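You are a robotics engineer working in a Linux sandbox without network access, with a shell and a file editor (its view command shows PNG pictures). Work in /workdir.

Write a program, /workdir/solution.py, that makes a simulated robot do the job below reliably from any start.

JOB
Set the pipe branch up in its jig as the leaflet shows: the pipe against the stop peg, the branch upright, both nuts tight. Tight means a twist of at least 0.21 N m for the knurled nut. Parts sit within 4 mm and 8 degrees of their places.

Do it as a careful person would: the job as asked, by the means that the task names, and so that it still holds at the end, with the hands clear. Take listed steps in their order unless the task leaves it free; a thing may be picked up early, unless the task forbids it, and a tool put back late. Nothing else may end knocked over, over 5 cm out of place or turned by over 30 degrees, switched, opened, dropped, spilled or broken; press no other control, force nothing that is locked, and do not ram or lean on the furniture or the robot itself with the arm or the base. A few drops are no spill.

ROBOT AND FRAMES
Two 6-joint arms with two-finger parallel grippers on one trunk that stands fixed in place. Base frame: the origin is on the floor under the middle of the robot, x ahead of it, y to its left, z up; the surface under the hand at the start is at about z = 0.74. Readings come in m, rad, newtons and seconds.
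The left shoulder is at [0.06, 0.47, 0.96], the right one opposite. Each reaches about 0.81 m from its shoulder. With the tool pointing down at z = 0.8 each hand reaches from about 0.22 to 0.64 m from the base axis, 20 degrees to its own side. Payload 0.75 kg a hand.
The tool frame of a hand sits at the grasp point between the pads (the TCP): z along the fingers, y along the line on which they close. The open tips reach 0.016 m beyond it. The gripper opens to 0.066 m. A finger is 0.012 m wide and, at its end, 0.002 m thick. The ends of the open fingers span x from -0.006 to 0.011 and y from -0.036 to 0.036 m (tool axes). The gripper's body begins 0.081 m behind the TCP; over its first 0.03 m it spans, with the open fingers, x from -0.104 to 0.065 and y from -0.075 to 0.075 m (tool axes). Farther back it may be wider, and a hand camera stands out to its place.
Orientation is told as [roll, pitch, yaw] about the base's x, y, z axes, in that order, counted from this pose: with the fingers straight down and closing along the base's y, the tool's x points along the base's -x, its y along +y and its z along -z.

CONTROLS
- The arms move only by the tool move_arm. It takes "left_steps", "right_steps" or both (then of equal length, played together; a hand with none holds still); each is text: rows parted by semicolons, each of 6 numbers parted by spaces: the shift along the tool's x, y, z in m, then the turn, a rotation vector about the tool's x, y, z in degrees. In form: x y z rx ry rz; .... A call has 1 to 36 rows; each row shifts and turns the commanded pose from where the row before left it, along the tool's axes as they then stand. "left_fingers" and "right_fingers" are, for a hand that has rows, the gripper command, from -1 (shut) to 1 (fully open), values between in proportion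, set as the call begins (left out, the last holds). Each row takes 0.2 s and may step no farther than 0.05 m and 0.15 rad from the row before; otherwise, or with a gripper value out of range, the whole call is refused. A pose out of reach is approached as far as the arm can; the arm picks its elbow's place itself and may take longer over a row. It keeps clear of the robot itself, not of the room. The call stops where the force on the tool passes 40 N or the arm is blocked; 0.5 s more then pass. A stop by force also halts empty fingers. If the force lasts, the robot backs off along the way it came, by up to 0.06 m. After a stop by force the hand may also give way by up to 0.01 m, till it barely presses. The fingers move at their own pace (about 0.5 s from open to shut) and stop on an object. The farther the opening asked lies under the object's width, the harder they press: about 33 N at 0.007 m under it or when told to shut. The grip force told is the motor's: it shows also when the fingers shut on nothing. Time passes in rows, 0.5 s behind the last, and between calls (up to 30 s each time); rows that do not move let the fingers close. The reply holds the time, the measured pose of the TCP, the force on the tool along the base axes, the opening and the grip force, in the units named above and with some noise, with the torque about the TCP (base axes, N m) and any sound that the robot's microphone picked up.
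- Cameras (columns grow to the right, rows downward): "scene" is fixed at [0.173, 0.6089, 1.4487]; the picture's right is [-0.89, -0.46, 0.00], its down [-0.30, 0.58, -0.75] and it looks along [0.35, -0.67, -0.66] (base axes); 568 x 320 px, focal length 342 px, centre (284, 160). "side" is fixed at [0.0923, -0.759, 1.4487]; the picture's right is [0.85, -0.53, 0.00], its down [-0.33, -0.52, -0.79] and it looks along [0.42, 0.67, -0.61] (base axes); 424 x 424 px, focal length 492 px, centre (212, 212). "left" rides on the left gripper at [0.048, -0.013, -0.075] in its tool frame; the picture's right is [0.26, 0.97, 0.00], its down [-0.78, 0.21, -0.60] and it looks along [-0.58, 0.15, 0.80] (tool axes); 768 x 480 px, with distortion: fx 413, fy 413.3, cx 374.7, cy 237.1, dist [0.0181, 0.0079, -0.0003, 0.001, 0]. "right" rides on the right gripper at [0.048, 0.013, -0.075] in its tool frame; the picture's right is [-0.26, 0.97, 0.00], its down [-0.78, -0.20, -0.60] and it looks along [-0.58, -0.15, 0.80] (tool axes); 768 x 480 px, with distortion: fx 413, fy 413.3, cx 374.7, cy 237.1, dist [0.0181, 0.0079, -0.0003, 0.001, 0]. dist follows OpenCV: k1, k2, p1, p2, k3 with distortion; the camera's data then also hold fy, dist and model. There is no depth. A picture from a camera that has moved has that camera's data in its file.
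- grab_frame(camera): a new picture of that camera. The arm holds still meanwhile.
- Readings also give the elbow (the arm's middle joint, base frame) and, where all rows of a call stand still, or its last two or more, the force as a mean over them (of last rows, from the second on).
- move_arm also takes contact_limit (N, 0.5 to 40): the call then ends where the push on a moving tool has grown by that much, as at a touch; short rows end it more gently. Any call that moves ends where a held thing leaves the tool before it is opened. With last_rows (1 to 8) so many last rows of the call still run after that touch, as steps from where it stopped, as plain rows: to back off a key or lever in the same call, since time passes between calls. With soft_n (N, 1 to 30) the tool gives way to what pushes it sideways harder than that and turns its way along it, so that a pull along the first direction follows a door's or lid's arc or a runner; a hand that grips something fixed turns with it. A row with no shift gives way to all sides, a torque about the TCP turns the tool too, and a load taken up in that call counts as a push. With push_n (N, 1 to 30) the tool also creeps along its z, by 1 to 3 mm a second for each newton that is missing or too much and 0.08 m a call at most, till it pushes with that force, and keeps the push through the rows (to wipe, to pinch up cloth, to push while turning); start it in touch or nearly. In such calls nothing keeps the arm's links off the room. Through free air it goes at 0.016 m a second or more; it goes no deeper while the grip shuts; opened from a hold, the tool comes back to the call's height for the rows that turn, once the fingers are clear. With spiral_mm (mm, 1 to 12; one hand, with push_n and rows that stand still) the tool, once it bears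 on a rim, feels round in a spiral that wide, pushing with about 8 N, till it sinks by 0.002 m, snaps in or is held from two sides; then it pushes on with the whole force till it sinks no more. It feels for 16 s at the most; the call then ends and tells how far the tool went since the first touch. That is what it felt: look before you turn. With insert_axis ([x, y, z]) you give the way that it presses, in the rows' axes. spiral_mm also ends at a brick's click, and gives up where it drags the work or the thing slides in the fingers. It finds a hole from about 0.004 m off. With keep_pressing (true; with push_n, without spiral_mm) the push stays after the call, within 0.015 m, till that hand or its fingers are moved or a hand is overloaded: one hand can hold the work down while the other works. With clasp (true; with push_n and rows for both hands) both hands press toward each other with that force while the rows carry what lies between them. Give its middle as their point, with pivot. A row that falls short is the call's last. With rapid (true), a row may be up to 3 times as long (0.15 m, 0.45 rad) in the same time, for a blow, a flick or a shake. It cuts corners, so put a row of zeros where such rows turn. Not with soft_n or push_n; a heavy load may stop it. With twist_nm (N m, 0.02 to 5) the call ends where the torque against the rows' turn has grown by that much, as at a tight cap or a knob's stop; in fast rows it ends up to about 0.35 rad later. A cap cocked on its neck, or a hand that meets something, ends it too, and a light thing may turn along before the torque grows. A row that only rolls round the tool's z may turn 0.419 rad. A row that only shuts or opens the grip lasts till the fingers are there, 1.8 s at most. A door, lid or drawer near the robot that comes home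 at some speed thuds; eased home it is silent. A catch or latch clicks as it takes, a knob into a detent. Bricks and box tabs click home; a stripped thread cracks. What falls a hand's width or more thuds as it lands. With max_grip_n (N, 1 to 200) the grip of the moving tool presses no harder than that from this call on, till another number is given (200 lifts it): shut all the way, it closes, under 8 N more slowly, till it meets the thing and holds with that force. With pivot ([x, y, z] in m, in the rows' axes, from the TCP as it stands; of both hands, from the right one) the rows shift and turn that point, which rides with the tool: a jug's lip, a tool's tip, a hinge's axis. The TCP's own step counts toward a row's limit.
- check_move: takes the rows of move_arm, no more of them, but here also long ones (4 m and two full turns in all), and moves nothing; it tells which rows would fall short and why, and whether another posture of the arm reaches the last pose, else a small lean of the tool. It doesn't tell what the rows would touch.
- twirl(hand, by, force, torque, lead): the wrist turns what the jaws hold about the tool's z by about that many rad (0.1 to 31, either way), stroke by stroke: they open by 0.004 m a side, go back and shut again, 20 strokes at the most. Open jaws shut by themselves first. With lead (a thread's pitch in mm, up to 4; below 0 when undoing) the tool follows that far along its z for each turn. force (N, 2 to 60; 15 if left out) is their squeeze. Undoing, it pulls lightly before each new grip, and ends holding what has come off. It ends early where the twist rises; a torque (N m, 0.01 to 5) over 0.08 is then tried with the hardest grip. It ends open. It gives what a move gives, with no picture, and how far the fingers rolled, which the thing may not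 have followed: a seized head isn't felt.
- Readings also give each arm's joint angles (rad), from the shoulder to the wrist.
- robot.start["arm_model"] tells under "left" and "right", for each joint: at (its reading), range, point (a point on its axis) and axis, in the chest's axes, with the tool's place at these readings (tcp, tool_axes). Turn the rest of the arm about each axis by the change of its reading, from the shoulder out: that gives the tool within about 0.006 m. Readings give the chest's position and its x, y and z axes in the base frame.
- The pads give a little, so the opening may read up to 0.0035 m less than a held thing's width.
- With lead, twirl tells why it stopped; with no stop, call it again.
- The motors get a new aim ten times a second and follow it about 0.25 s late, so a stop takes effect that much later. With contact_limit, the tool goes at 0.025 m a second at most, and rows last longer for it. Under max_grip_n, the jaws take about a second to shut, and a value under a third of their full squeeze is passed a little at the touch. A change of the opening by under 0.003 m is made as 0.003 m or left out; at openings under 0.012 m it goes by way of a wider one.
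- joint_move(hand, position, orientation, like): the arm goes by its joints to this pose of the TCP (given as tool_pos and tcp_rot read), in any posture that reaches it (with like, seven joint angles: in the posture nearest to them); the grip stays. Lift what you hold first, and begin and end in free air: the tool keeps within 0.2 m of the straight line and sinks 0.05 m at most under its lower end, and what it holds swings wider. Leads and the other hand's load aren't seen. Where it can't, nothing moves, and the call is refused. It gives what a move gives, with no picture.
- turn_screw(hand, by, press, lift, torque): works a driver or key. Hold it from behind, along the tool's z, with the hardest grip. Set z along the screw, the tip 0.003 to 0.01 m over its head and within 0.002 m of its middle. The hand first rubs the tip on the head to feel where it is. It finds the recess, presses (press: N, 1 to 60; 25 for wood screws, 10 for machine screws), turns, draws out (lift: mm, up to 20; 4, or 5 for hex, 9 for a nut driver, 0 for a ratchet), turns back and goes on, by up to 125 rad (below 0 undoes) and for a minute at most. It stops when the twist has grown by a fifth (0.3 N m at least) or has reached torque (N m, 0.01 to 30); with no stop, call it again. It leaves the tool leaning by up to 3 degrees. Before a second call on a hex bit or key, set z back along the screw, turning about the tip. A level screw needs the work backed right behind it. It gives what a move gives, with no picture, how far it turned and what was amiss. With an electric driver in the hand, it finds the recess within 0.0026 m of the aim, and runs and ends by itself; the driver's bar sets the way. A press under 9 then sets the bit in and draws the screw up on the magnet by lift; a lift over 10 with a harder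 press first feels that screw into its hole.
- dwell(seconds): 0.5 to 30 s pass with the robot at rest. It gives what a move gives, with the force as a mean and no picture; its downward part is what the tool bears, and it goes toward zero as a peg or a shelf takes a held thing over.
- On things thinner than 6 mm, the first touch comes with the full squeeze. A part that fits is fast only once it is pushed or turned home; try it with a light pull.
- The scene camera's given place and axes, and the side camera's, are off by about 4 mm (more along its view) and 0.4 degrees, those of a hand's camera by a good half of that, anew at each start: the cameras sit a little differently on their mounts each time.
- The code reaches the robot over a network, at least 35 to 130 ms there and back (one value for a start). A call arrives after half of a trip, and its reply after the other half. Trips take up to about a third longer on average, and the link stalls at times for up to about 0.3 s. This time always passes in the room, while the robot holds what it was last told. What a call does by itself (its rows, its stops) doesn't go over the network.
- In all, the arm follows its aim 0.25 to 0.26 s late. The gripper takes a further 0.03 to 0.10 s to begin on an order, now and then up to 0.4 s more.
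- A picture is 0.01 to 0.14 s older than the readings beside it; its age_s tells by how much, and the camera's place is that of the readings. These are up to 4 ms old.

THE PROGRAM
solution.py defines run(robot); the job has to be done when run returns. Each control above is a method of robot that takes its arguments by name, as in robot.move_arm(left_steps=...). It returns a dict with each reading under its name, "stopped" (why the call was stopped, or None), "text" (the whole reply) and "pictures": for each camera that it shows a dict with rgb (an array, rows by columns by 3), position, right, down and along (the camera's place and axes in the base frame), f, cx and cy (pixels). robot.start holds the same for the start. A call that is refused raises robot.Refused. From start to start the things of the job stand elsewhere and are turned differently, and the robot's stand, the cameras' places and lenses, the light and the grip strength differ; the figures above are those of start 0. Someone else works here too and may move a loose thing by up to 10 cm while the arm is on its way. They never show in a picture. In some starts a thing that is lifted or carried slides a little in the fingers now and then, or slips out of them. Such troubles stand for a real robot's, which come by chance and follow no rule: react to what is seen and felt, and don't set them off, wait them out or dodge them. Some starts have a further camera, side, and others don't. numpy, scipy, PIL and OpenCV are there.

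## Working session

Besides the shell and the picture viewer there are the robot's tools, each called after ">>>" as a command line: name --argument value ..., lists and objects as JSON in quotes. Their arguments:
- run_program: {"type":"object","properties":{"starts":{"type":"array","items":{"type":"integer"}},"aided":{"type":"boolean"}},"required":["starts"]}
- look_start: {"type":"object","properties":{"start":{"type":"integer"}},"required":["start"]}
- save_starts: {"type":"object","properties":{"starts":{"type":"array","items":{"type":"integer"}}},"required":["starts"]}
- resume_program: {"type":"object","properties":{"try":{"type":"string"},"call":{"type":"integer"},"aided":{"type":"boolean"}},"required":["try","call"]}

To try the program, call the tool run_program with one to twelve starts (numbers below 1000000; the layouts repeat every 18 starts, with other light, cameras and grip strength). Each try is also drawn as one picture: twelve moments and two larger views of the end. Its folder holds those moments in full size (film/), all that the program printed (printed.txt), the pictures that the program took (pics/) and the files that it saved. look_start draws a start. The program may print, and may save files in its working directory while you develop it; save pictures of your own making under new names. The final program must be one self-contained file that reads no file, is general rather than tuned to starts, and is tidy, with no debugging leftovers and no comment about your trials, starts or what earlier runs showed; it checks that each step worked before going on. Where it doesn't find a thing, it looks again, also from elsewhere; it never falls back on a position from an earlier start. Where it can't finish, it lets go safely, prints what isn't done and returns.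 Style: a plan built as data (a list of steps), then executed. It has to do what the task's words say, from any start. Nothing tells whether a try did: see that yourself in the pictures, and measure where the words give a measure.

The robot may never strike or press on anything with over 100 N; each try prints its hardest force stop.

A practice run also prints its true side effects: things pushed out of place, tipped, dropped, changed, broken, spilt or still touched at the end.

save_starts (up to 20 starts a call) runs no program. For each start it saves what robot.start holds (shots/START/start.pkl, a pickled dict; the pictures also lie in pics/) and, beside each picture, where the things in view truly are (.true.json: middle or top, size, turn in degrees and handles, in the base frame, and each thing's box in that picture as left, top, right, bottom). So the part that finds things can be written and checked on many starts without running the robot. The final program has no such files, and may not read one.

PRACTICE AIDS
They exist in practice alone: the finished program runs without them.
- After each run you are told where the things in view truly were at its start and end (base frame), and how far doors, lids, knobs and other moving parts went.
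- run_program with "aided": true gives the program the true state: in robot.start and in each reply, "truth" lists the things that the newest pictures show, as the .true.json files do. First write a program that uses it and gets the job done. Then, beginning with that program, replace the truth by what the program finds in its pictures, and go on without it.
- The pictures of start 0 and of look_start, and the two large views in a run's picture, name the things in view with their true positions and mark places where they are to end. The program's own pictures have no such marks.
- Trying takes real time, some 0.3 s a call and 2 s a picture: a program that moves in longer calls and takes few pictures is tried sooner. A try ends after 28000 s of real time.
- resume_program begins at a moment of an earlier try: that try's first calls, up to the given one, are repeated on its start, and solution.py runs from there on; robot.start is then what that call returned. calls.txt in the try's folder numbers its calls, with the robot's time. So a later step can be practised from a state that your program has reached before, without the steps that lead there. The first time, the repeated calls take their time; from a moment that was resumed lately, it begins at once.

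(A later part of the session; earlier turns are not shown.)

```bash
cd /workdir; cat src/40_arm.py src/45_view.py
```

```text
# ---------------------------------------------------------------- the arms

UPPER_ARM, ELBOW_BEND, FOREARM, HAND = 0.30585, 11.227 * DEG, 0.3, 0.1998
SHOULDER = np.array([0.06, 0.47, 0.96])
TOOL_DOWN = pose(np.diag([-1.0, 1.0, -1.0]))
JOINTS_LOW = np.array([-0.9, -1.2, 0.52, -2.6, 0.17, -2.97])
JOINTS_HIGH = np.array([1.9, 1.19, 2.75, 2.6, 2.1, 2.97])
OFFSET_SPREAD = np.array([1.0, 0.6, 0.6, 2.5, 1.3, 4.5]) * DEG
SLACK = doubt(0.6, 0.15, at_mm(z=-100))
# Forces on the tool that the joints' friction alone does not explain: a light push, a firm one, and a block.
LIGHT, FIRM, BLOCKED = 5.5, 16, np.array([24, 24, 12])
# Near full stretch a small move of the elbow needs the shoulder to turn back through its wide band of friction.
ALL_JOINTS, BUT_ELBOW = [0, 1, 2, 3, 4, 5], [0, 1, 3, 4, 5]


class Trouble(Exception):
    """Something did not go as planned."""


def leads(q):
    """How far each joint's command leads it while it turns down, and up, against friction and gravity."""
    reach = UPPER_ARM * np.sin(q[1] + ELBOW_BEND) + FOREARM * np.sin(q[1] + q[2]) + 0.1 * np.sin(q[1] + q[2] + q[4])
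    return np.array([[-3, -1 - 93 * reach, -14.5, -3.5, -5, -3.5], [3, 18 - 45 * reach, 0.5, 4, 4, 4.5]]) * 1e-3


class Arm:
    """One arm. Its joints are told as they read, its poses as they truly are in the world."""

    def __init__(self, robot, name, belief, base):
        self.robot, self.name, self.belief, self.base = robot, name, belief, base
        self.sign = 1 if name == "right" else -1
        self.shoulder = SHOULDER * [1, -self.sign, 1]
        self.offsets = belief.add(np.zeros(6), np.diag(OFFSET_SPREAD ** 2))
        self.slack = belief.add(np.eye(4), SLACK)
        self.joints = None
        self.read(robot.start)
        self.command, self.aim = self.joints, self.told      # what it was last told, in its joints and as a pose
        self.told_mount = inverse(self.told) @ Picture(robot.start["pictures"][name]).told
        self.mount = belief.add(self.told_mount, doubt([2, 2, 3.5], 0.25))
        self.wood = None            # the colour of the table in its camera
        self.calibrated = False
        self.load = None            # the part that the fingers hold, ...
        self.width = WIDEST         # ... and its width between them

    # kinematics

    def frames(self, q):
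        """The frames of the six joints and of the tool, in the base frame."""
        s = self.sign
        waist = shift(*self.shoulder) @ rot_z(s * q[0])
        elbow = waist @ rot_y(q[1] + ELBOW_BEND) @ shift(z=UPPER_ARM) @ rot_y(q[2] - ELBOW_BEND - np.pi / 2)
        wrist = elbow @ shift(FOREARM) @ rot_x(s * q[3])
        tool = wrist @ rot_y(q[4]) @ rot_x(s * q[5]) @ shift(HAND) @ rot_y(np.pi / 2)
        return waist, elbow, wrist, tool

    def forward(self, q):
        return self.frames(q)[-1]

    def jacobian(self, q):
        """The step of the tool, in its own frame, for a small turn of each joint."""
        waist, elbow, wrist, tool = self.frames(q)
        axes = ((waist, 5, self.sign), (waist, 4, 1), (elbow, 4, 1), (wrist, 3, self.sign), (wrist, 4, 1),
                (tool, 5, self.sign))
        return np.array([sign * adjoint(inverse(tool) @ frame)[:, k] for frame, k, sign in axes]).T

    def backward(self, tools):
        """The joints that put the tool at these poses in the base frame; NaN out of reach."""
        rot = tools[..., :3, :3]
        x, y, z = np.moveaxis(tools[..., :3, 3] - HAND * rot[..., 2] - self.shoulder, -1, 0)
        cosine = (x * x + y * y + z * z - UPPER_ARM ** 2 - FOREARM ** 2) / (2 * UPPER_ARM * FOREARM)
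        bend = np.arccos(np.where(abs(cosine) <= 1, cosine, np.nan))
        waist = np.arctan2(y, x)
        upper = np.arctan2(np.hypot(x, y), z) - np.arctan2(FOREARM * np.sin(bend), UPPER_ARM + FOREARM * cosine)
        slope = upper + bend
        along = np.stack([np.sin(slope) * np.cos(waist), np.sin(slope) * np.sin(waist), np.cos(slope)], -1)
        aside = np.stack([-np.sin(waist), np.cos(waist), 0 * waist], -1)
        n = np.stack([along, aside, np.cross(along, aside)], -2) @ rot
        return np.stack([self.sign * waist, upper - ELBOW_BEND, bend + ELBOW_BEND,
                         self.sign * np.arctan2(n[..., 1, 2], -n[..., 2, 2]), np.arccos(np.clip(n[..., 0, 2], -1, 1)),
                         self.sign * np.arctan2(n[..., 0, 1], -n[..., 0, 0])], -1)

    def joints_for(self, hands):
        return self.backward(inverse(self.base.value) @ hands @ inverse(self.slack.value)) - self.offsets.value

    def hand_at(self, joints):
        return self.base.value @ self.forward(joints + self.offsets.value) @ self.slack.value

    @property
    def hand(self):
        return self.hand_at(self.joints)

    def outwards(self, point):
        """The level way from the shoulder to a point of the world."""
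        return (point - carry(self.base.value, self.shoulder)) * [1, 1, 0]

    def room(self, hands):
        """How far the joints stay inside their working range at these poses; below zero outside."""
        q = self.joints_for(hands)
        return np.nan_to_num(np.minimum(q - JOINTS_LOW, JOINTS_HIGH - q).min(-1), nan=-1)

    # readings

    def read(self, reply):
        key = self.name + "_"
        rot = Rotation.from_euler("xyz", reply[key + "tcp_rot"]).as_matrix()
        self.told = pose(rot, reply[key + "tool_pos"]) @ TOOL_DOWN
        self.opening = reply[key + "gripper_width"]
        self.force = np.array(reply[key + "force"])
        self.moment = np.array(reply[key + "moment"])
        self.arrive(np.delete(reply[key + "joint angles"], 2))

    @property
    def gripping(self):
        return -5 * MM < self.opening - self.width < 3 * MM

    def arrive(self, joints):
        """Takes on a new posture, in which less is known of the arm's slack."""
        if self.joints is not None:
            kept = np.exp(-np.sqrt(np.abs(joints - self.joints).max() / 0.3))
            self.slack.value = nudge(kept * step_of(self.slack.value))
            self.belief.fade(self.slack, kept, (1 - kept ** 2) * SLACK)
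        self.joints = joints

    # motion

    def send(self, path, fingers=None, **options):
        """Commands a path of joints, a row for each; returns why it was stopped, if it was."""
        if fingers is not None:
            options[self.name + "_fingers"] = float(np.clip(2 * fingers / WIDEST - 1, -1, 1))
        for first in range(0, len(path), 36):
            rows, aim = [], self.aim
            for command in path[first:first + 36]:
                step = step_of(inverse(aim) @ self.forward(command))
                row = np.r_[step[:3].round(4), (step[3:] / DEG).round(2)]
                aim = aim @ nudge(row * [1, 1, 1, DEG, DEG, DEG])
                rows.append(" ".join(f"{value:.4f}" for value in row))
            try:
                reply = self.robot.move_arm(**{self.name + "_steps": "; ".join(rows)}, **options)
            except self.robot.Refused as refusal:
                return str(refusal)
            stopped = self.accept(reply, command, aim)
            if stopped:
                self.settle()
                return stopped
        return None

    def order(self, command):
        """Commands a nearby posture outright, free of the small errors that rows add up."""
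        aim = self.forward(command)
        angles = Rotation.from_matrix((aim @ TOOL_DOWN)[:3, :3]).as_euler("xyz")
        reply = self.robot.joint_move(hand=self.name, position=aim[:3, 3].tolist(), orientation=angles.tolist(),
                                      like=np.insert(command, 2, 0).tolist())
        return self.accept(reply, command, aim)

    def accept(self, reply, command, aim):
        self.read(reply)
        stopped = reply["stopped"] or ("out of reach" if "out of reach" in reply["text"] else None)
        self.command, self.aim = (self.joints, self.told) if stopped else (command, aim)
        return stopped

    def settle(self):
        """Gives the arm a known command that keeps it where it is."""
        with suppress(self.robot.Refused):
            self.order(self.joints + leads(self.joints).mean(0))

    def check(self, stopped):
        if stopped:
            raise Trouble(f"the {self.name} arm was stopped: {stopped}")

    def move(self, path, **options):
        self.check(self.send(path, **options))

    def set_fingers(self, opening):
        self.move([self.command] * 4, fingers=opening)

    @property
    def lag(self):
        """From the tool to where it is commanded to be."""
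        return (self.aim - self.told)[:3, 3]

    # long moves

    def commands_for(self, path):
        """The commands that lead the joints along a path."""
        if np.isnan(path).any():
            raise Trouble("the way is out of reach")
        commands = [self.command]
        lead, moved = self.command - self.joints, np.zeros(6)
        for before, joints in zip([self.joints, *path], path):
            moved = np.clip(moved + joints - before, -0.005, 0.005)
            down, up = leads(joints)
            lead = np.where(moved > 0.003, up, np.where(moved < -0.003, down, np.clip(lead, down, up)))
            commands.append(joints + lead)
        return np.array(commands)

    def rows_for(self, a, b, pace):
        step = step_of(inverse(self.forward(a)) @ self.forward(b))
        return max(np.linalg.norm(step[:3]) / pace, np.linalg.norm(step[3:]) / min(0.13, 6 * pace + 0.02),
                   np.abs(b - a).max() / 0.2)

    def paced(self, path, pace):
        """Rows for a path of the joints that start and stop softly, at a pace in metres a row."""
        commands = self.commands_for(path)
        length = np.r_[0, np.cumsum([self.rows_for(a, b, pace) + 1e-6 for a, b in zip(commands, commands[1:])])]
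        count = int(length[-1] + 2.7)
        steps = np.minimum(np.minimum(np.arange(1, count + 1), np.arange(count, 0, -1) - 0.3) / 2, 1)
        marks = np.cumsum(steps) / steps.sum() * length[-1]
        return np.array([np.interp(marks, length, column) for column in commands.T]).T

    def path_through(self, stops):
        """Straight in the joints from each posture to the next."""
        return np.vstack([np.linspace(a, b, int(np.abs(b - a).max() / 0.04) + 5)[1:]
                          for a, b in zip([self.joints, *stops], stops)])

    def swing(self, stops, **options):
        self.move(self.paced(self.path_through(stops), 0.035), **options)

    def glide(self, goal, pace=0.015):
        """Takes the hand straight to a pose."""
        start = self.hand
        step = step_of(inverse(start) @ goal)
        count = int(max(np.linalg.norm(step[:3]) / 0.004, np.linalg.norm(step[3:]) / 0.03)) + 1
        hands = np.array([start @ nudge(step * (k + 1) / count) for k in range(count)])
        self.move(self.paced(self.joints_for(hands), pace))

    def circle(self, hand, axis, first, last, fingers, pace=0.015, **options):
        """Sets the fingers, then takes a pose of the hand round an upright axis from one angle to another."""
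        angles = np.linspace(first, last, int(abs(last - first) / 0.04) + 2)[1:]
        path = self.paced(self.joints_for(np.array([about(axis, angle) @ hand for angle in angles])), pace)
        return self.send(np.vstack([self.command, self.command, path]), fingers, **options)

    def hover(self, goal, height):
        """Takes the hand to so high above a nearby pose that the shoulder alone can bring it down there."""
        joints = self.joints_for(goal) - self.dip(height)
        try:
            stopped = self.order(self.commands_for([joints])[-1])
        except self.robot.Refused:
            stopped = self.send(self.paced([joints], 0.01))
        self.check(stopped)

    # small moves, of a point key that is given in the hand's frame

    def slope(self, key):
        """How the point shifts and the hand turns in the world for a small turn of each joint."""
        return adjoint(pose(self.hand[:3, :3]) @ shift(*-key)) @ self.jacobian(self.joints + self.offsets.value)

    def turns_for(self, key, way, twist=np.zeros(3), joints=BUT_ELBOW):
        """The turns of some joints that shift the point that way, and twist the hand as far as they can."""
        weights, turns = np.repeat([1, 0.03], 3), np.zeros(6)
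        turns[joints] = np.linalg.lstsq(weights[:, None] * self.slope(key)[:, joints], weights * np.r_[way, twist])[0]
        return turns

    def dip(self, depth):
        """The turn of the shoulder that lowers the hand so far."""
        return np.eye(6)[1] * depth / np.hypot(*(self.told[:3, 3] - self.shoulder)[:2])

    def miss(self, goal, key, twisting=False):
        """How far the hand is aside of a pose and above it, and the turns that would leave only a dip to it."""
        hand = self.hand
        turns = self.turns_for(key, carry(goal, key) - carry(hand, key), step_of(goal @ inverse(hand))[3:] * twisting)
        height, turns[1] = turns[1] / self.dip(1)[1], 0
        return np.linalg.norm(self.slope(key)[:2] @ turns), height, turns

    def inch(self, turns):
        """Turns the joints' command slowly."""
        step = self.jacobian(self.joints) @ turns
        count = int(max(np.linalg.norm(step[:3]) / (1.2 * MM), np.linalg.norm(step[3:]) / 0.006)) + 1
        self.move(np.linspace(self.command, self.command + turns, count + 1)[1:])

    def push(self, key, way, joints=BUT_ELBOW):
        self.inch(self.turns_for(key, way, joints=joints))

    def stir(self, key, radius):
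        """Takes the command once round a level circle, and back to its middle."""
        angles = np.linspace(0, 2.5 * np.pi, 21)[1:]
        reach = radius * np.minimum(np.minimum(np.arange(1, 21), np.arange(19, -1, -1)) / 3, 1)
        self.move([self.command + self.turns_for(key, carry(rot_z(a), (r, 0, 0))) for r, a in zip(reach, angles)])

    def creep(self, goal, key, within, above=0.0):
        """Lines the hand up over a pose and lowers it till it is so far above, in small steps."""
        for count in range(16):
            aside, height, turns = self.miss(goal, key, count < 2)
            height -= above
            if aside < within and height < within + 0.3 * above + 0.4 * MM:
                return
            if (np.r_[np.abs(self.force[:2]), self.force[2]] > BLOCKED).any():
                raise Trouble(f"something is in the way of the {self.name} hand")
            on_line = aside < 2 * within + 0.25 * height
            depth = np.clip(0.7 * height + 0.3 * MM, 0, 6 * MM) * on_line
            self.inch(0.85 * turns * (aside > 0.7 * within) + self.dip(depth))


# ---------------------------------------------------------------- looking

FIT_TRUST = 0.4     # neighbouring edge points share their errors


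class View:
    """A picture from a hand's camera, with the posture in which it was taken."""

    def __init__(self, arm, data):
        self.arm, self.opening = arm, arm.opening
        self.picture = Picture(data)
        self.joints = arm.backward(self.picture.told @ inverse(arm.told_mount))
        self.picture.cover(finger_hulls(arm.opening), inverse(arm.mount.value))
        self.resume()

    def resume(self):
        """Makes this the view that the belief about the arm speaks of."""
        self.arm.arrive(self.joints)
        self.camera = self.arm.hand @ self.arm.mount.value
        return self

    def links(self, place):
        """How the errors of the arm make a thing at this place in the world seem to move."""
        arm, back = self.arm, inverse(place)
        joints = self.joints + arm.offsets.value
        tool = arm.base.value @ arm.forward(joints)
        return [(arm.base, -adjoint(back @ arm.base.value)),
                (arm.offsets, -adjoint(back @ tool) @ arm.jacobian(joints)),
                (arm.slack, -adjoint(back @ tool @ arm.slack.value)),
                (arm.mount, -adjoint(back @ self.camera))]

    def match(self, shape, seen_at, spread, screens=(), tries=1):
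        """Fits a shape within a spread, from other starts too while the fit is poor."""
        back = inverse(self.camera)
        screens = [(other, back @ at) for other, at in screens]
        rng = np.random.default_rng(tries)
        best = fit(self.picture, shape, seen_at, spread, screens)
        for _ in range(tries - 1):
            if best.support > 0.5:
                break
            start = rng.multivariate_normal(np.zeros(6), spread, check_valid="ignore")
            best = max(best, fit(self.picture, shape, seen_at, spread, screens, start), key=lambda f: f.score)
        return best

    def learn(self, links, found, plainly=False):
        if found.plain if plainly else found.good:
            self.arm.belief.learn(links, FIT_TRUST * found.info, FIT_TRUST * found.pull)
            self.camera = self.arm.hand @ self.arm.mount.value
        return found

    def check_mount(self):
        """Learns from the fingers' edges how the camera sits on the hand."""
        mount = self.arm.mount
        links = [(mount, -adjoint(mount.value))]
        hulls, self.picture.fingers = self.picture.fingers, []
        found = self.match(finger_tips(self.opening), inverse(mount.value), self.arm.belief.spread(links))
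        self.picture.fingers = hulls
        return self.learn(links, found)

    def check_jig(self, screens=(), tries=1):
        """Learns from the jig where the camera is."""
        links = self.links(np.eye(4))
        return self.learn(links, self.match(JIG, inverse(self.camera), self.arm.belief.spread(links), screens, tries))

    def discover_jig(self, start):
        """Moves the guesses by a first, long step to the jig, without growing surer of them."""
        belief = self.arm.belief
        unsure, links = belief.cov, self.links(np.eye(4))
        found = self.learn(links, fit(self.picture, JIG, inverse(self.camera), belief.spread(links), start=start))
        belief.cov = unsure
        return found

    def check_part(self, part, screens=(), tries=1):
        """Learns where a part is, on the table or in this hand."""
        if part is self.arm.load:
            seen_at = inverse(self.arm.mount.value) @ part.guess.value
            links = [(part.guess, np.eye(6)), (self.arm.mount, -adjoint(inverse(seen_at)))]
        else:
            seen_at = inverse(self.camera) @ part.at
            links = [(part.guess, np.eye(6)), *self.links(part.at)]
        found = self.match(part.kind.shape, seen_at, self.arm.belief.spread(links), screens, tries)
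        return self.learn(links, found, plainly=part is self.arm.load)

    def try_pose(self, shape, at, spread, screens=()):
        """Fits a shape near a pose and learns nothing."""
        return self.match(shape, inverse(self.camera) @ at, spread + self.arm.belief.spread(self.links(at)), screens)
```

```bash
cd /workdir; cat src/50_search.py src/60_plan.py
```

```text
# ---------------------------------------------------------------- finding things by their colour

# Colours are told against the table's wood, as Picture.colours gives them.
HUES = {"wood": (0, 0), "orange": (0.56, -0.55), "red": (0.9, 0.28), "grey": (-0.16, 0.3), "brass": (0.07, -0.42),
        "blue": (-0.6, 0.74), "brown": (0.15, -0.06)}
TINTS = {"orange": ("orange", -3, 3), "red": ("red", -3, 3), "brass": ("brass", -3, 3), "blue": ("blue", -3, 3),
         "grey": ("grey", -3, 0.25), "dark": ("grey", -3, -0.2), "light": ("grey", -0.55, 3), "wood": ("wood", -3, 3)}
WORK_AREA = np.array([[-0.27, -0.54], [0.33, 0.48]])


def wood_colour(views):
    colours = np.vstack([v.picture.colours[::4, ::4][v.picture.open_view[::4, ::4] > 0] for v in views])
    return np.median(colours[(colours[:, 0] - colours[:, 1] > 0.25) & (colours[:, 2] > 3.7)], axis=0)


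def tinted(view, tint):
    """How far each pixel of a view has a tint."""
    hue, darkest, lightest = TINTS[tint]
    colours = view.picture.colours - view.arm.wood.astype(np.float32)
    near = {name: 1 / ((colours[..., 0] - a) ** 2 + (colours[..., 1] - b) ** 2 + 0.003) ** 3
            for name, (a, b) in HUES.items()}
    shade = np.clip(np.minimum(colours[..., 2] - darkest, lightest - colours[..., 2]) / 0.3 + 0.5, 0, 1)
    return near[hue] / sum(near.values()) * shade


class Stain:
    """How much of a tint a set of views shows at points of the world, but for known bodies."""

    def __init__(self, views, tint, known=(), trim=1):
        self.views, self.masks = views, []
        for view in views:
            seen = view.picture.open_view.copy()
            for shape, at in known:
                pixels = view.picture.project(carry(inverse(view.camera) @ at, shape.skin))
                if pixels.min() > -1e4:
                    outline = cv2.convexHull(np.rint(pixels).astype(np.int32))
                    cv2.fillConvexPoly(seen, outline, 0)
                    cv2.polylines(seen, [outline], True, 0, 9)
            mask = cv2.erode(tinted(view, tint), np.ones((trim, trim), np.uint8))
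            self.masks.append(np.dstack([mask * seen, seen]).astype(np.float32))

    def counts(self, points):
        """For each point, how many views show the tint there and how many show the point at all."""
        total = 0
        for view, mask in zip(self.views, self.masks):
            pixels = view.picture.project(carry(inverse(view.camera), points)).astype(np.float32)
            total = total + cv2.remap(mask, pixels, None, cv2.INTER_NEAREST)
        return total[..., 0], total[..., 1]

    def share(self, points):
        showing, seen = self.counts(points)
        return showing / (seen + 0.2)


def laid(spots, points):
    """The points as they lie at each of the spots (x, y, heading)."""
    c, s = np.cos(spots[:, 2:]), np.sin(spots[:, 2:])
    x, y, z = points.T
    return np.stack([spots[:, :1] + c * x - s * y, spots[:, 1:2] + s * x + c * y, z + 0 * c], -1)


def climb(score, spots, reach, count):
    """Takes the best spots that lie apart and improves each by trial; returns them with their scores."""
    rng = np.random.default_rng(0)
    picked = []
    for spot in spots[np.argsort(-score(spots))[:300]]:
        if len(picked) < count and all(np.hypot(*(spot - other)[:2]) > 2.5 * reach[0] for other in picked):
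            picked.append(spot)
    picked = np.array(picked)
    for width in (1, 0.7, 0.5, 0.3, 0.2):
        trials = picked[:, None] + width * np.vstack([np.zeros(3), rng.normal(size=(24, 3))]) * reach
        scores = score(trials.reshape(-1, 3)).reshape(len(picked), -1)
        picked = trials[np.arange(len(picked)), scores.argmax(1)]
    return picked, scores.max(1)


def plate_step(view):
    """The step that lays the jig's plate over the blue patch in a view, and how well it then covers it."""
    stain = Stain([view], "blue")
    top = JIG.skin[np.abs(JIG.skin[:, 2] - PLATE_TOP * MM) < 1.5 * MM]
    top = some(top, 250)

    def score(spots):
        blue, seen = stain.counts(laid(spots, top))
        return (2 * blue - seen).mean(1)

    spots = np.random.default_rng(0).uniform(-1, 1, (3000, 3)) * [0.15, 0.2, 0.25]
    spots, scores = climb(score, spots, np.array([0.012, 0.012, 0.08]), 4)
    x, y, angle = spots[scores.argmax()]
    return np.array([x, y, 0, 0, 0, angle]), scores.max()


def table_grid(area, step):
    return np.stack(np.meshgrid(*(np.arange(a, b, step) for a, b in area.T), indexing="ij"), -1)


def likely_poses(stain, kind, rest, area, count):
    """Poses in the area at which the tint fills the part, resting like this, and ends round it."""
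    inside, halo = some(carry(rest, kind.shape.skin), 60), carry(rest, kind.shape.halo)
    halo = some(halo[halo[:, 2] > inside[:, 2].min()], 60)

    def score(spots):
        return stain.share(laid(spots, inside)).mean(1) - stain.share(laid(spots, halo)).mean(1)

    middle = carry(rest, kind.shape.middle)
    cells = table_grid(area, 6 * MM)
    cells = some(cells[stain.share(np.dstack([cells, np.full(cells.shape[:2], middle[2])])) > 0.4], 500)
    if not len(cells):
        return []
    headings = np.arange(1 if lean(rest) % np.pi < 0.1 and np.ptp(kind.shape.box[:, :2], axis=0).std() < MM else 12)
    spots = np.array([(*(cell - carry(rot_z(a), middle)[:2]), a) for cell in cells for a in headings * 30 * DEG])
    spots, scores = climb(score, spots, np.array([0.005, 0.005, 0.15 * (len(headings) > 1)]), count)
    return [(value, shift(x, y) @ rot_z(angle) @ rest) for (x, y, angle), value in zip(spots, scores)]


# ---------------------------------------------------------------- what stands on the table

MAP_AREA = np.array([[-0.33, -0.66], [0.45, 0.6]])
CELL = 3 * MM
CELLS = table_grid(MAP_AREA, CELL)


class Ground:
    """A map of how high things stand on the table."""

    def __init__(self, heights):
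        self.heights, self.widened = heights.astype(np.float32), {}

    @staticmethod
    def cells(points):
        index = np.rint((points[..., :2] - MAP_AREA[0]) / CELL).astype(int)
        return tuple(np.clip(index[..., k], 0, CELLS.shape[k] - 1) for k in (0, 1))

    @classmethod
    def of_bodies(cls, bodies):
        heights = np.zeros(CELLS.shape[:2])
        for shape, at in bodies:
            points = carry(at, shape.skin)
            np.maximum.at(heights, cls.cells(points), points[:, 2])
        return cls(heights)

    @classmethod
    def of_views(cls, views, known, top=0.27):
        """Whatever is not table in any view is taken to stand there, as high as that goes on."""
        bare = Stain(views, "wood", known, trim=5)
        heights = np.zeros(CELLS.shape[:2])
        standing = np.ones(heights.shape, bool)
        for z in np.r_[np.arange(0.002, 0.06, 0.005), np.arange(0.06, top, 0.015)]:
            if not standing.any():
                break
            points = np.c_[CELLS[standing], np.full(standing.sum(), z)]
            points = np.resize(points, (len(points) // 1000 + 1, 1000, 3))
            free, seen = (c.ravel()[:standing.sum()] for c in bare.counts(points))
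            standing[standing] = (free < 0.5 + 0.1 * seen) & (seen > (0.5 if z < 0.1 else -1))
            heights[standing] = z
        return cls(cv2.medianBlur(heights.astype(np.float32), 3))

    def wider(self, margin):
        if margin not in self.widened:
            size = 2 * round(margin / CELL) + 1
            self.widened[margin] = cv2.dilate(self.heights, cv2.getStructuringElement(cv2.MORPH_ELLIPSE, (size, size)))
        return self.widened[margin]

    def plus(self, other):
        return Ground(np.maximum(self.heights, other.heights))

    def without(self, body):
        return Ground(self.heights * (Ground.of_bodies([body]).wider(12 * MM) == 0))

    def depth(self, points, margin):
        """How deep the lowest of each row of points lies in the ground, widened by a margin."""
        return (self.wider(margin)[self.cells(points)] - points[..., 2]).max(-1)


# ---------------------------------------------------------------- choosing grips

STAND_OFF = 0.07        # how far the hand stands back from a grip when it looks
TRANSFER = 4.0          # the cost of picking a part up and putting it down


def opening_for(width):
    return min(width + 14 * MM, WIDEST)


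def placed(poses, points):
    return points @ np.swapaxes(poses[:, :3, :3], 1, 2) + poses[:, None, :3, 3]


def crowding(hands, opening, known, seen):
    """The cost of the hand's nearness to known bodies and to whatever else was seen; infinite for a clash."""
    fingers, body = placed(hands, finger_points(opening)), placed(hands, HAND_POINTS)
    clash = (known.depth(fingers, 3 * MM) > -1.2 * MM) | (known.depth(body, 9 * MM) > -5 * MM)
    cost = np.where(clash, np.inf, 0)
    for ground, points, margin, above, weight in ((known, fingers, 6, 1, 1), (known, body, 21, 20, 1.5),
                                                  (seen, fingers, 0, 0, 3), (seen, fingers, 6, 0, 1),
                                                  (seen, body, 9, 5, 3), (seen, body, 21, 20, 1)):
        cost += weight * np.clip((ground.depth(points, margin * MM) / MM + above) / (above + 10), 0, 1.5)
    return cost


def hand_costs(arm, hands, opening, known, seen, rise, back=STAND_OFF):
    """What it costs to grip with the hand at each pose, from where it also has to rise and back off."""
    cost = np.full(len(hands), np.inf)
    tilt, roll = np.arccos(np.clip(-hands[:, 2, 2], -1, 1)), np.abs(np.arcsin(np.clip(hands[:, 2, 1], -1, 1)))
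    open_ = np.flatnonzero((tilt < 58 * DEG) & (roll < 36 * DEG))
    hands = hands[open_]
    room = np.min([arm.room(h) for h in (hands, hands @ shift(z=-back), shift(z=rise) @ hands)], axis=0)
    open_, hands, room = open_[room > 0], hands[room > 0], room[room > 0]
    if len(open_):
        cost[open_] = ((tilt[open_] / (40 * DEG)) ** 2 + (roll[open_] / (22 * DEG)) ** 2
                       + 2 * np.clip(1 - room / 0.25, 0, 1) ** 2 + 0.15 * np.abs(arm.joints_for(hands)[:, 5])
                       + crowding(hands, opening, known, seen))
    return cost


@dataclass
class Halt:
    """A pose at which a part may be picked up or put down, and what is round it."""
    at: np.ndarray
    known: Ground
    seen: Ground
    rise: float = 0.04
    sweep: int = 0          # through how many twins the hand has to turn on from there, clockwise
    cost: float = 0.0

    def grip_costs(self, arm, kind):
        """Costs by twin and grip."""
        hands = self.at @ kind.twins[:, None] @ kind.grips

        def costs(*clearances):
            out = np.empty(hands.shape[:2])
            for width in set(kind.widths):
                these = kind.widths == width
                out[:, these] = hand_costs(arm, hands[:, these].reshape(-1, 4, 4), opening_for(width), self.known,
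                                           self.seen, *clearances).reshape(len(hands), -1)
            return out

        turning = costs(0.01, 0) if self.sweep else None
        worst = np.max([costs(self.rise)] + [np.roll(turning, k + 1, axis=0) for k in range(self.sweep)], axis=0)
        return worst + kind.costs / 2 + self.cost


@dataclass
class Transfer:
    """One arm takes a part by a grip, given in the part's frame, from one halt to another, where it lies at goal."""
    arm: Arm
    grip: np.ndarray
    width: float
    start: Halt
    end: Halt
    goal: np.ndarray
    cost: float
    final: bool


def first_transfer(arms, kind, start, ends, between=(), shunned=(), direct=True):
    """The first move of the cheapest way from the halt start to one of the halts ends; None if there is no way."""
    halts, count = [*ends, *between], len(ends)
    taking = np.array([start.grip_costs(arm, kind) for arm in arms])
    giving = np.array([[halt.grip_costs(arm, kind) for arm in arms] for halt in halts], np.float32)
    for hand in shunned:
        apart = np.abs(start.at @ kind.twins[:, None] @ kind.grips - hand)
        taking += 2 * ((apart[..., :3, :3].max((2, 3)) < 0.3) & (apart[..., :3, 3].max(2) < 8 * MM))
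    costs = giving.min(2)
    remaining = np.where(np.arange(len(halts)) < count, 0, np.inf)
    for _ in range(6):
        onward = (remaining[:, None, None] + costs).min(0)
        remaining[count:] = TRANSFER + (costs[count:] + onward).min((1, 2), initial=np.inf)
    remaining[:count] = 0 if direct else np.inf
    total = taking.min(1) + costs + remaining[:, None, None]
    if np.isinf(total.min()):
        return None
    halt, arm, grip = np.unravel_index(total.argmin(), total.shape)
    taken, given = (kind.twins[c[arm, :, grip].argmin()] for c in (taking, giving[halt]))
    return Transfer(arms[arm], taken @ kind.grips[grip], kind.widths[grip], start, halts[halt],
                    halts[halt].at @ given @ inverse(taken), float(total.min()), final=halt < count)


def best_push(arm, kind, start):
    """The cost, the first pose of the shut hand and the shift of a push that turns a long part outwards."""
    out, (length, width) = arm.outwards(start.at[:3, 3]), kind.shape.box[1, :2]
    along, aside = (start.at[:3, k] * np.sign(start.at[:3, k] @ out) * [1, 1, 0] for k in (0, 1))
    poses = np.array([at_mm(z=1.8 + 5.3 * np.sin(t)) @ rot_z(np.arctan2(out[1], out[0]) + b) @ rot_y(-t) @ TOOL_DOWN
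                      for t, b in np.array(list(product(range(0, 50, 3), range(-40, 41, 10)))) * DEG]) @ inverse(TIP)
    pushes = []
    for end, depth in product((1, -1), (30, 20)):
        hands = shift(*start.at[:3, 3] * [1, 1, 0] + end * (0.7 * length * along - (width + 12 * MM) * aside)) @ poses
        way = shift(*end * (depth + 7) * MM * aside)
        costs = sum(hand_costs(arm, h, 0, start.known, start.seen, 0.02) for h in (hands, way @ hands))
        costs -= 4 * end * hands[:, :3, 2] @ aside + 0.3 * depth
        pushes.append((costs.min(), hands[costs.argmin()], way))
    return min(pushes, key=lambda push: push[0])
```

```bash
cd /workdir; cat src/70_bench.py
```

```text
# ---------------------------------------------------------------- the bench: getting about and finding things

TABLE_HEIGHT = 0.74
# Points of the table, in the base frame, that the left hand looks at; the right takes their mirror images.
SURVEY = [(0.36, 0.2), (0.33, 0.0), (0.55, 0.0), (0.62, 0.2), (0.58, 0.42), (0.42, 0.45), (0.28, 0.38)]
SIGHT = unit(np.array([0, -0.27, 1]))       # a line of sight that the fingers leave free, in the camera's frame
CLEAR_OF_TRUNK = 0.24
FRONT = np.array([[-0.24, -0.3], [-0.1, 0.3]])      # the strip before the jig where parts are handed over


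class GiveUp(Exception):
    """The job cannot be finished."""


class Part:
    """A part, and what is believed of its pose: in the world, or in the hand that holds it."""

    def __init__(self, kind, belief):
        self.kind, self.guess = kind, belief.add(np.eye(4), doubt(1, 1))
        self.holder = None
        self.found = False

    @property
    def at(self):
        return self.guess.value if self.holder is None else self.holder.hand @ self.guess.value

    @property
    def body(self):
        return self.kind.shape, self.at


def lying_doubt(kind, at, scale=1.0):
    """How far a part that was spotted by its colour may be from that pose; off the table it may also lean."""
    if kind is PIPE:
        return scale ** 2 * doubt([5, 3, 5], [10, 3, 2])
    level = inverse(at) @ shift(*carry(at, kind.shape.middle))
    if carry(at, kind.shape.skin)[:, 2].min() > 8 * MM:
        return scale ** 2 * doubt(3, [5, 5, 7], level)
    return scale ** 2 * doubt([3, 3, 1], [0.7, 0.7, 7], level)


class Bench:
    """Both arms, and what they have seen of the table."""

    def __init__(self, robot):
        self.robot, self.belief = robot, Belief()
        self.base = self.belief.add(shift(-0.5, 0.02, -TABLE_HEIGHT), doubt([50, 60, 3], [0.3, 0.3, 2]))
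        self.arms = [Arm(robot, name, self.belief, self.base) for name in ("right", "left")]
        self.active = None
        self.fitted = []            # the parts that sit in the jig
        self.overview = []          # the views of the last survey
        self.spent = []             # (kind, place) of leads from it that have been followed
        self.claimed = []           # the bodies of the parts that were found in it
        self.clutter = Ground.of_bodies([])
        self.jig = Ground.of_bodies(self.bodies())

    def bodies(self, but=None):
        return [(JIG, np.eye(4))] + [part.body for part in self.fitted if part is not but]

    # getting about

    def park(self, arm):
        home = self.base.value @ shift(*arm.shoulder[:2], 1.1) @ shift(0.2) @ TOOL_DOWN
        self.go(arm, home)

    def use(self, arm):
        if self.active not in (None, arm):
            self.park(self.active)
        self.active = arm

    def travel(self, arm, goal, fingers=None):
        self.use(arm)
        self.go(arm, goal, fingers)

    def go(self, arm, goal, fingers=None):
        """Takes the hand to a pose by the lowest way that is clear."""
        ground = self.clutter.plus(self.jig)
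        points = [HAND_POINTS, finger_points(arm.opening)]
        if arm.load:
            points.append(carry(arm.load.guess.value, some(arm.load.kind.shape.skin, 150)))
        end = arm.joints_for(goal)
        if np.isnan(end).any():
            raise Trouble("the place is out of reach")
        ways = []
        for height, reach in ((0, 1), (0.1, 0.58), (0.14, 0.57), (0.18, 0.55), (0.24, 0.48), (0.32, 0.35)):
            stops = [q for q in (self.raised(arm, h, height, reach) for h in (arm.hand, goal))
                     if height and not np.isnan(q).any()] + [end]
            hands = np.array([arm.hand_at(q) for q in (arm.joints, *arm.path_through(stops))])
            swept = placed(hands, np.vstack(points))
            depth = np.array([ground.depth(swept, margin * MM) for margin in (0, 9, 18)])
            gone = np.r_[0, np.cumsum(np.linalg.norm(np.diff(hands[:, :3, 3], axis=0), axis=1))]
            allowed = np.maximum(depth[:, :1] - 0.4 * gone, depth[:, -1:] - 0.4 * (gone[-1] - gone))
            ways.append(((depth - np.maximum(allowed, -0.03)).max(), stops))
            if ways[-1][0] < 4 * MM:
                break
        arm.swing(min(ways, key=lambda way: way[0])[1], fingers=fingers)

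    def raised(self, arm, hand, height, reach):
        """The joints with the hand at least so high and its wrist at most so far from the shoulder."""
        hand = shift(z=max(height - hand[2, 3], 0)) @ hand
        out = carry(hand, -HAND * UP) - carry(self.base.value, arm.shoulder)
        excess = np.hypot(*out[:2]) - np.sqrt(max(reach ** 2 - out[2] ** 2, 0.04))
        return arm.joints_for(shift(*-max(excess, 0) * unit(out[:2])) @ hand)

    # looking

    def snap(self, arm):
        return View(arm, self.robot.grab_frame(camera=arm.name)["pictures"][arm.name])

    def look(self, arm, *parts):
        """Takes a picture and learns from the jig and from these parts; returns their fits."""
        view = self.snap(arm)
        others = [part for part in (*self.fitted, arm.load, *parts) if part]
        view.check_jig([part.body for part in dict.fromkeys(others)])
        return [view.check_part(part, [(JIG, np.eye(4))] + [p.body for p in dict.fromkeys(others) if p is not part], 3)
                for part in parts]

    def viewpoint(self, arm, target, distance, tilt, aside):
        """The pose, nearest to a wanted tilt and bearing, from which the camera looks at a point."""
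        spot = carry(arm.mount.value, distance * SIGHT)
        bearing = np.arctan2(*arm.outwards(target)[1::-1])
        choices = np.array(list(product(np.arange(-20, 60, 4), np.arange(-80, 81, 10)))) * DEG
        hands = np.array([shift(*target) @ rot_z(bearing + b) @ rot_y(-t) @ TOOL_DOWN @ shift(*-spot)
                          for t, b in choices])
        points = placed(hands, np.vstack([HAND_POINTS, finger_points(WIDEST)]))
        cost = (np.abs(choices - [tilt, aside]) @ [1, 0.6] + 10 * (arm.room(hands) < 0.04)
                + 10 * (self.jig.depth(points, 21 * MM) > -0.025)
                + 10 * np.clip(self.clutter.depth(points, 21 * MM) + 0.025, 0, 0.2))
        return hands[cost.argmin()], cost.min()

    def overlook(self, arm, target, distance, tilt, aside):
        hand, cost = self.viewpoint(arm, target, distance, tilt, aside)
        if cost > 10:
            return []
        try:
            self.travel(arm, hand, WIDEST)
        except Trouble:
            return []
        view = self.snap(arm)
        view.check_mount()
        return [view]

    def study(self, target, distance, tilt=10 * DEG, asides=(-35 * DEG, 35 * DEG)):
        """Views of a point from several sides, by the arm that is best placed."""
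        arm = min(self.arms, key=lambda a: sum(self.viewpoint(a, target, distance, tilt, b)[1] for b in asides)
                  - 0.5 * (a is self.active))
        views = []
        for aside in asides:
            for view in self.overlook(arm, target, distance, tilt, aside):
                view.check_jig([part.body for part in self.fitted])
                views.append(view)
        return views

    def calibrate(self, views):
        """Learns from views of the jig where one arm's camera truly is; tells whether they then agree."""
        screens = [part.body for part in self.fitted]
        covers = [plate_step(view.resume())[1] for view in views]
        views = [views[k] for k in np.argsort(covers)[::-1] if covers[k] > 0.25]
        unsure = self.belief.cov.copy()
        for view in views:
            if view.resume().discover_jig(plate_step(view)[0]).good:
                view.check_jig(screens)
        self.belief.cov = unsure
        return sum(view.resume().check_jig(screens).good for view in views) >= max(2, 0.6 * len(views))

    def survey(self, aside=0.0):
        """Looks the whole table over with both hands; tells whether both have found their bearings."""
        self.overview, self.spent, self.claimed = [], [], []
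        for arm in sorted(self.arms, key=lambda a: a is not self.active):
            targets = carry(self.base.value, [(x, -arm.sign * y, TABLE_HEIGHT) for x, y in SURVEY])
            views = [view for target in targets for view in self.overlook(arm, target, 0.43, -20 * DEG, aside)]
            if not arm.calibrated:
                arm.wood = wood_colour(views)
                arm.calibrated = self.calibrate(views)
            self.overview += views
        for view in self.overview:
            view.resume().check_jig([part.body for part in self.fitted], 3)
        self.clutter = Ground.of_views(self.overview, self.bodies())
        return all(arm.calibrated for arm in self.arms)

    # finding parts

    @property
    def work_area(self):
        return np.maximum(WORK_AREA, [self.base.value[0, 3] + CLEAR_OF_TRUNK, -1])

    def leads(self, kind, views, area, rests, claimed=()):
        """Likely poses of a kind of part, the best first."""
        stain = Stain(views, kind.tint, [*claimed, *(part.body for part in self.fitted)])
        found = [lead for rest in rests for lead in likely_poses(stain, kind, rest, area, 10)]
        return [at for score, at in sorted(found, key=lambda lead: -lead[0]) if score > 0.3]

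    def identify(self, part, views, at, scale=1.0):
        """Fits a part to the views near a pose, telling its lookalikes apart; tells whether it is there."""
        kind, screens = part.kind, self.bodies()

        def settle(at, scale):
            self.belief.reset(part.guess, at, lying_doubt(kind, at, scale))
            return [view.resume().check_part(part, screens, 2) for view in views]

        fits = settle(at, scale)
        if len(kind.lookalikes) > 1:
            poses = part.at @ kind.lookalikes
            scores = [sum(view.try_pose(kind.shape, p, lying_doubt(kind, p, 0.7), screens).score for view in views)
                      for p in poses]
            fits = settle(poses[np.argmax(scores)], 0.7)
        fits = [found for found in fits if found.count >= 20]
        return bool(fits) and np.average([f.support for f in fits], weights=[f.count for f in fits]) > 0.42

    def inspect(self, part, lead):
        """Looks closely at a lead; returns the views if they show the part."""
        kind = part.kind
        middle = carry(lead, kind.shape.middle)
        views = self.study(middle, 0.26)
        area = middle[:2] + np.array([[-0.03], [0.03]])
        rest = shift(*-lead[:2, 3]) @ lead
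        for at in ([lead, *self.leads(kind, views, area, [rest])[:2]] if views else []):
            if self.identify(part, views, at):
                return views
        return None

    def unfollowed(self, kind, rests):
        """The best leads from the last survey that have not been followed yet."""
        followed = len(self.spent)
        for lead in self.leads(kind, self.overview, self.work_area, rests, self.claimed):
            place = lead[:3, 3]
            if len(self.spent) < followed + 3 and not any(k is kind and np.linalg.norm(place - other) < 0.02
                                                          for k, other in self.spent):
                self.spent.append((kind, place))
                yield lead

    def search(self, part):
        """Leads from ever wider searches."""
        kind = part.kind
        if not part.found:
            yield from self.unfollowed(kind, kind.rests[:1])
        else:
            last = part.at
            yield last
            middle = carry(last, kind.shape.middle) * [1, 1, 0]
            views = self.study(middle, 0.38, -10 * DEG, np.array([-45, 0, 45]) * DEG)
            yield from self.leads(kind, views, middle[:2] + np.array([[-0.16], [0.16]]), kind.rests)[:3]
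            yield from self.leads(kind, views, JIG.box[:, :2], at_mm(z=PLATE_TOP) @ kind.rests)[:2]
        for aside in (0, 35 * DEG):
            self.survey(aside)
            yield from self.unfollowed(kind, kind.rests)

    def find(self, part):
        """Locates a loose part; returns close views of it."""
        for lead in self.search(part):
            views = self.inspect(part, lead)
            if views:
                if not part.found:
                    self.claimed.append(part.body)
                part.found = True
                return views
        raise GiveUp(f"no {part.kind.name} is to be seen")
```

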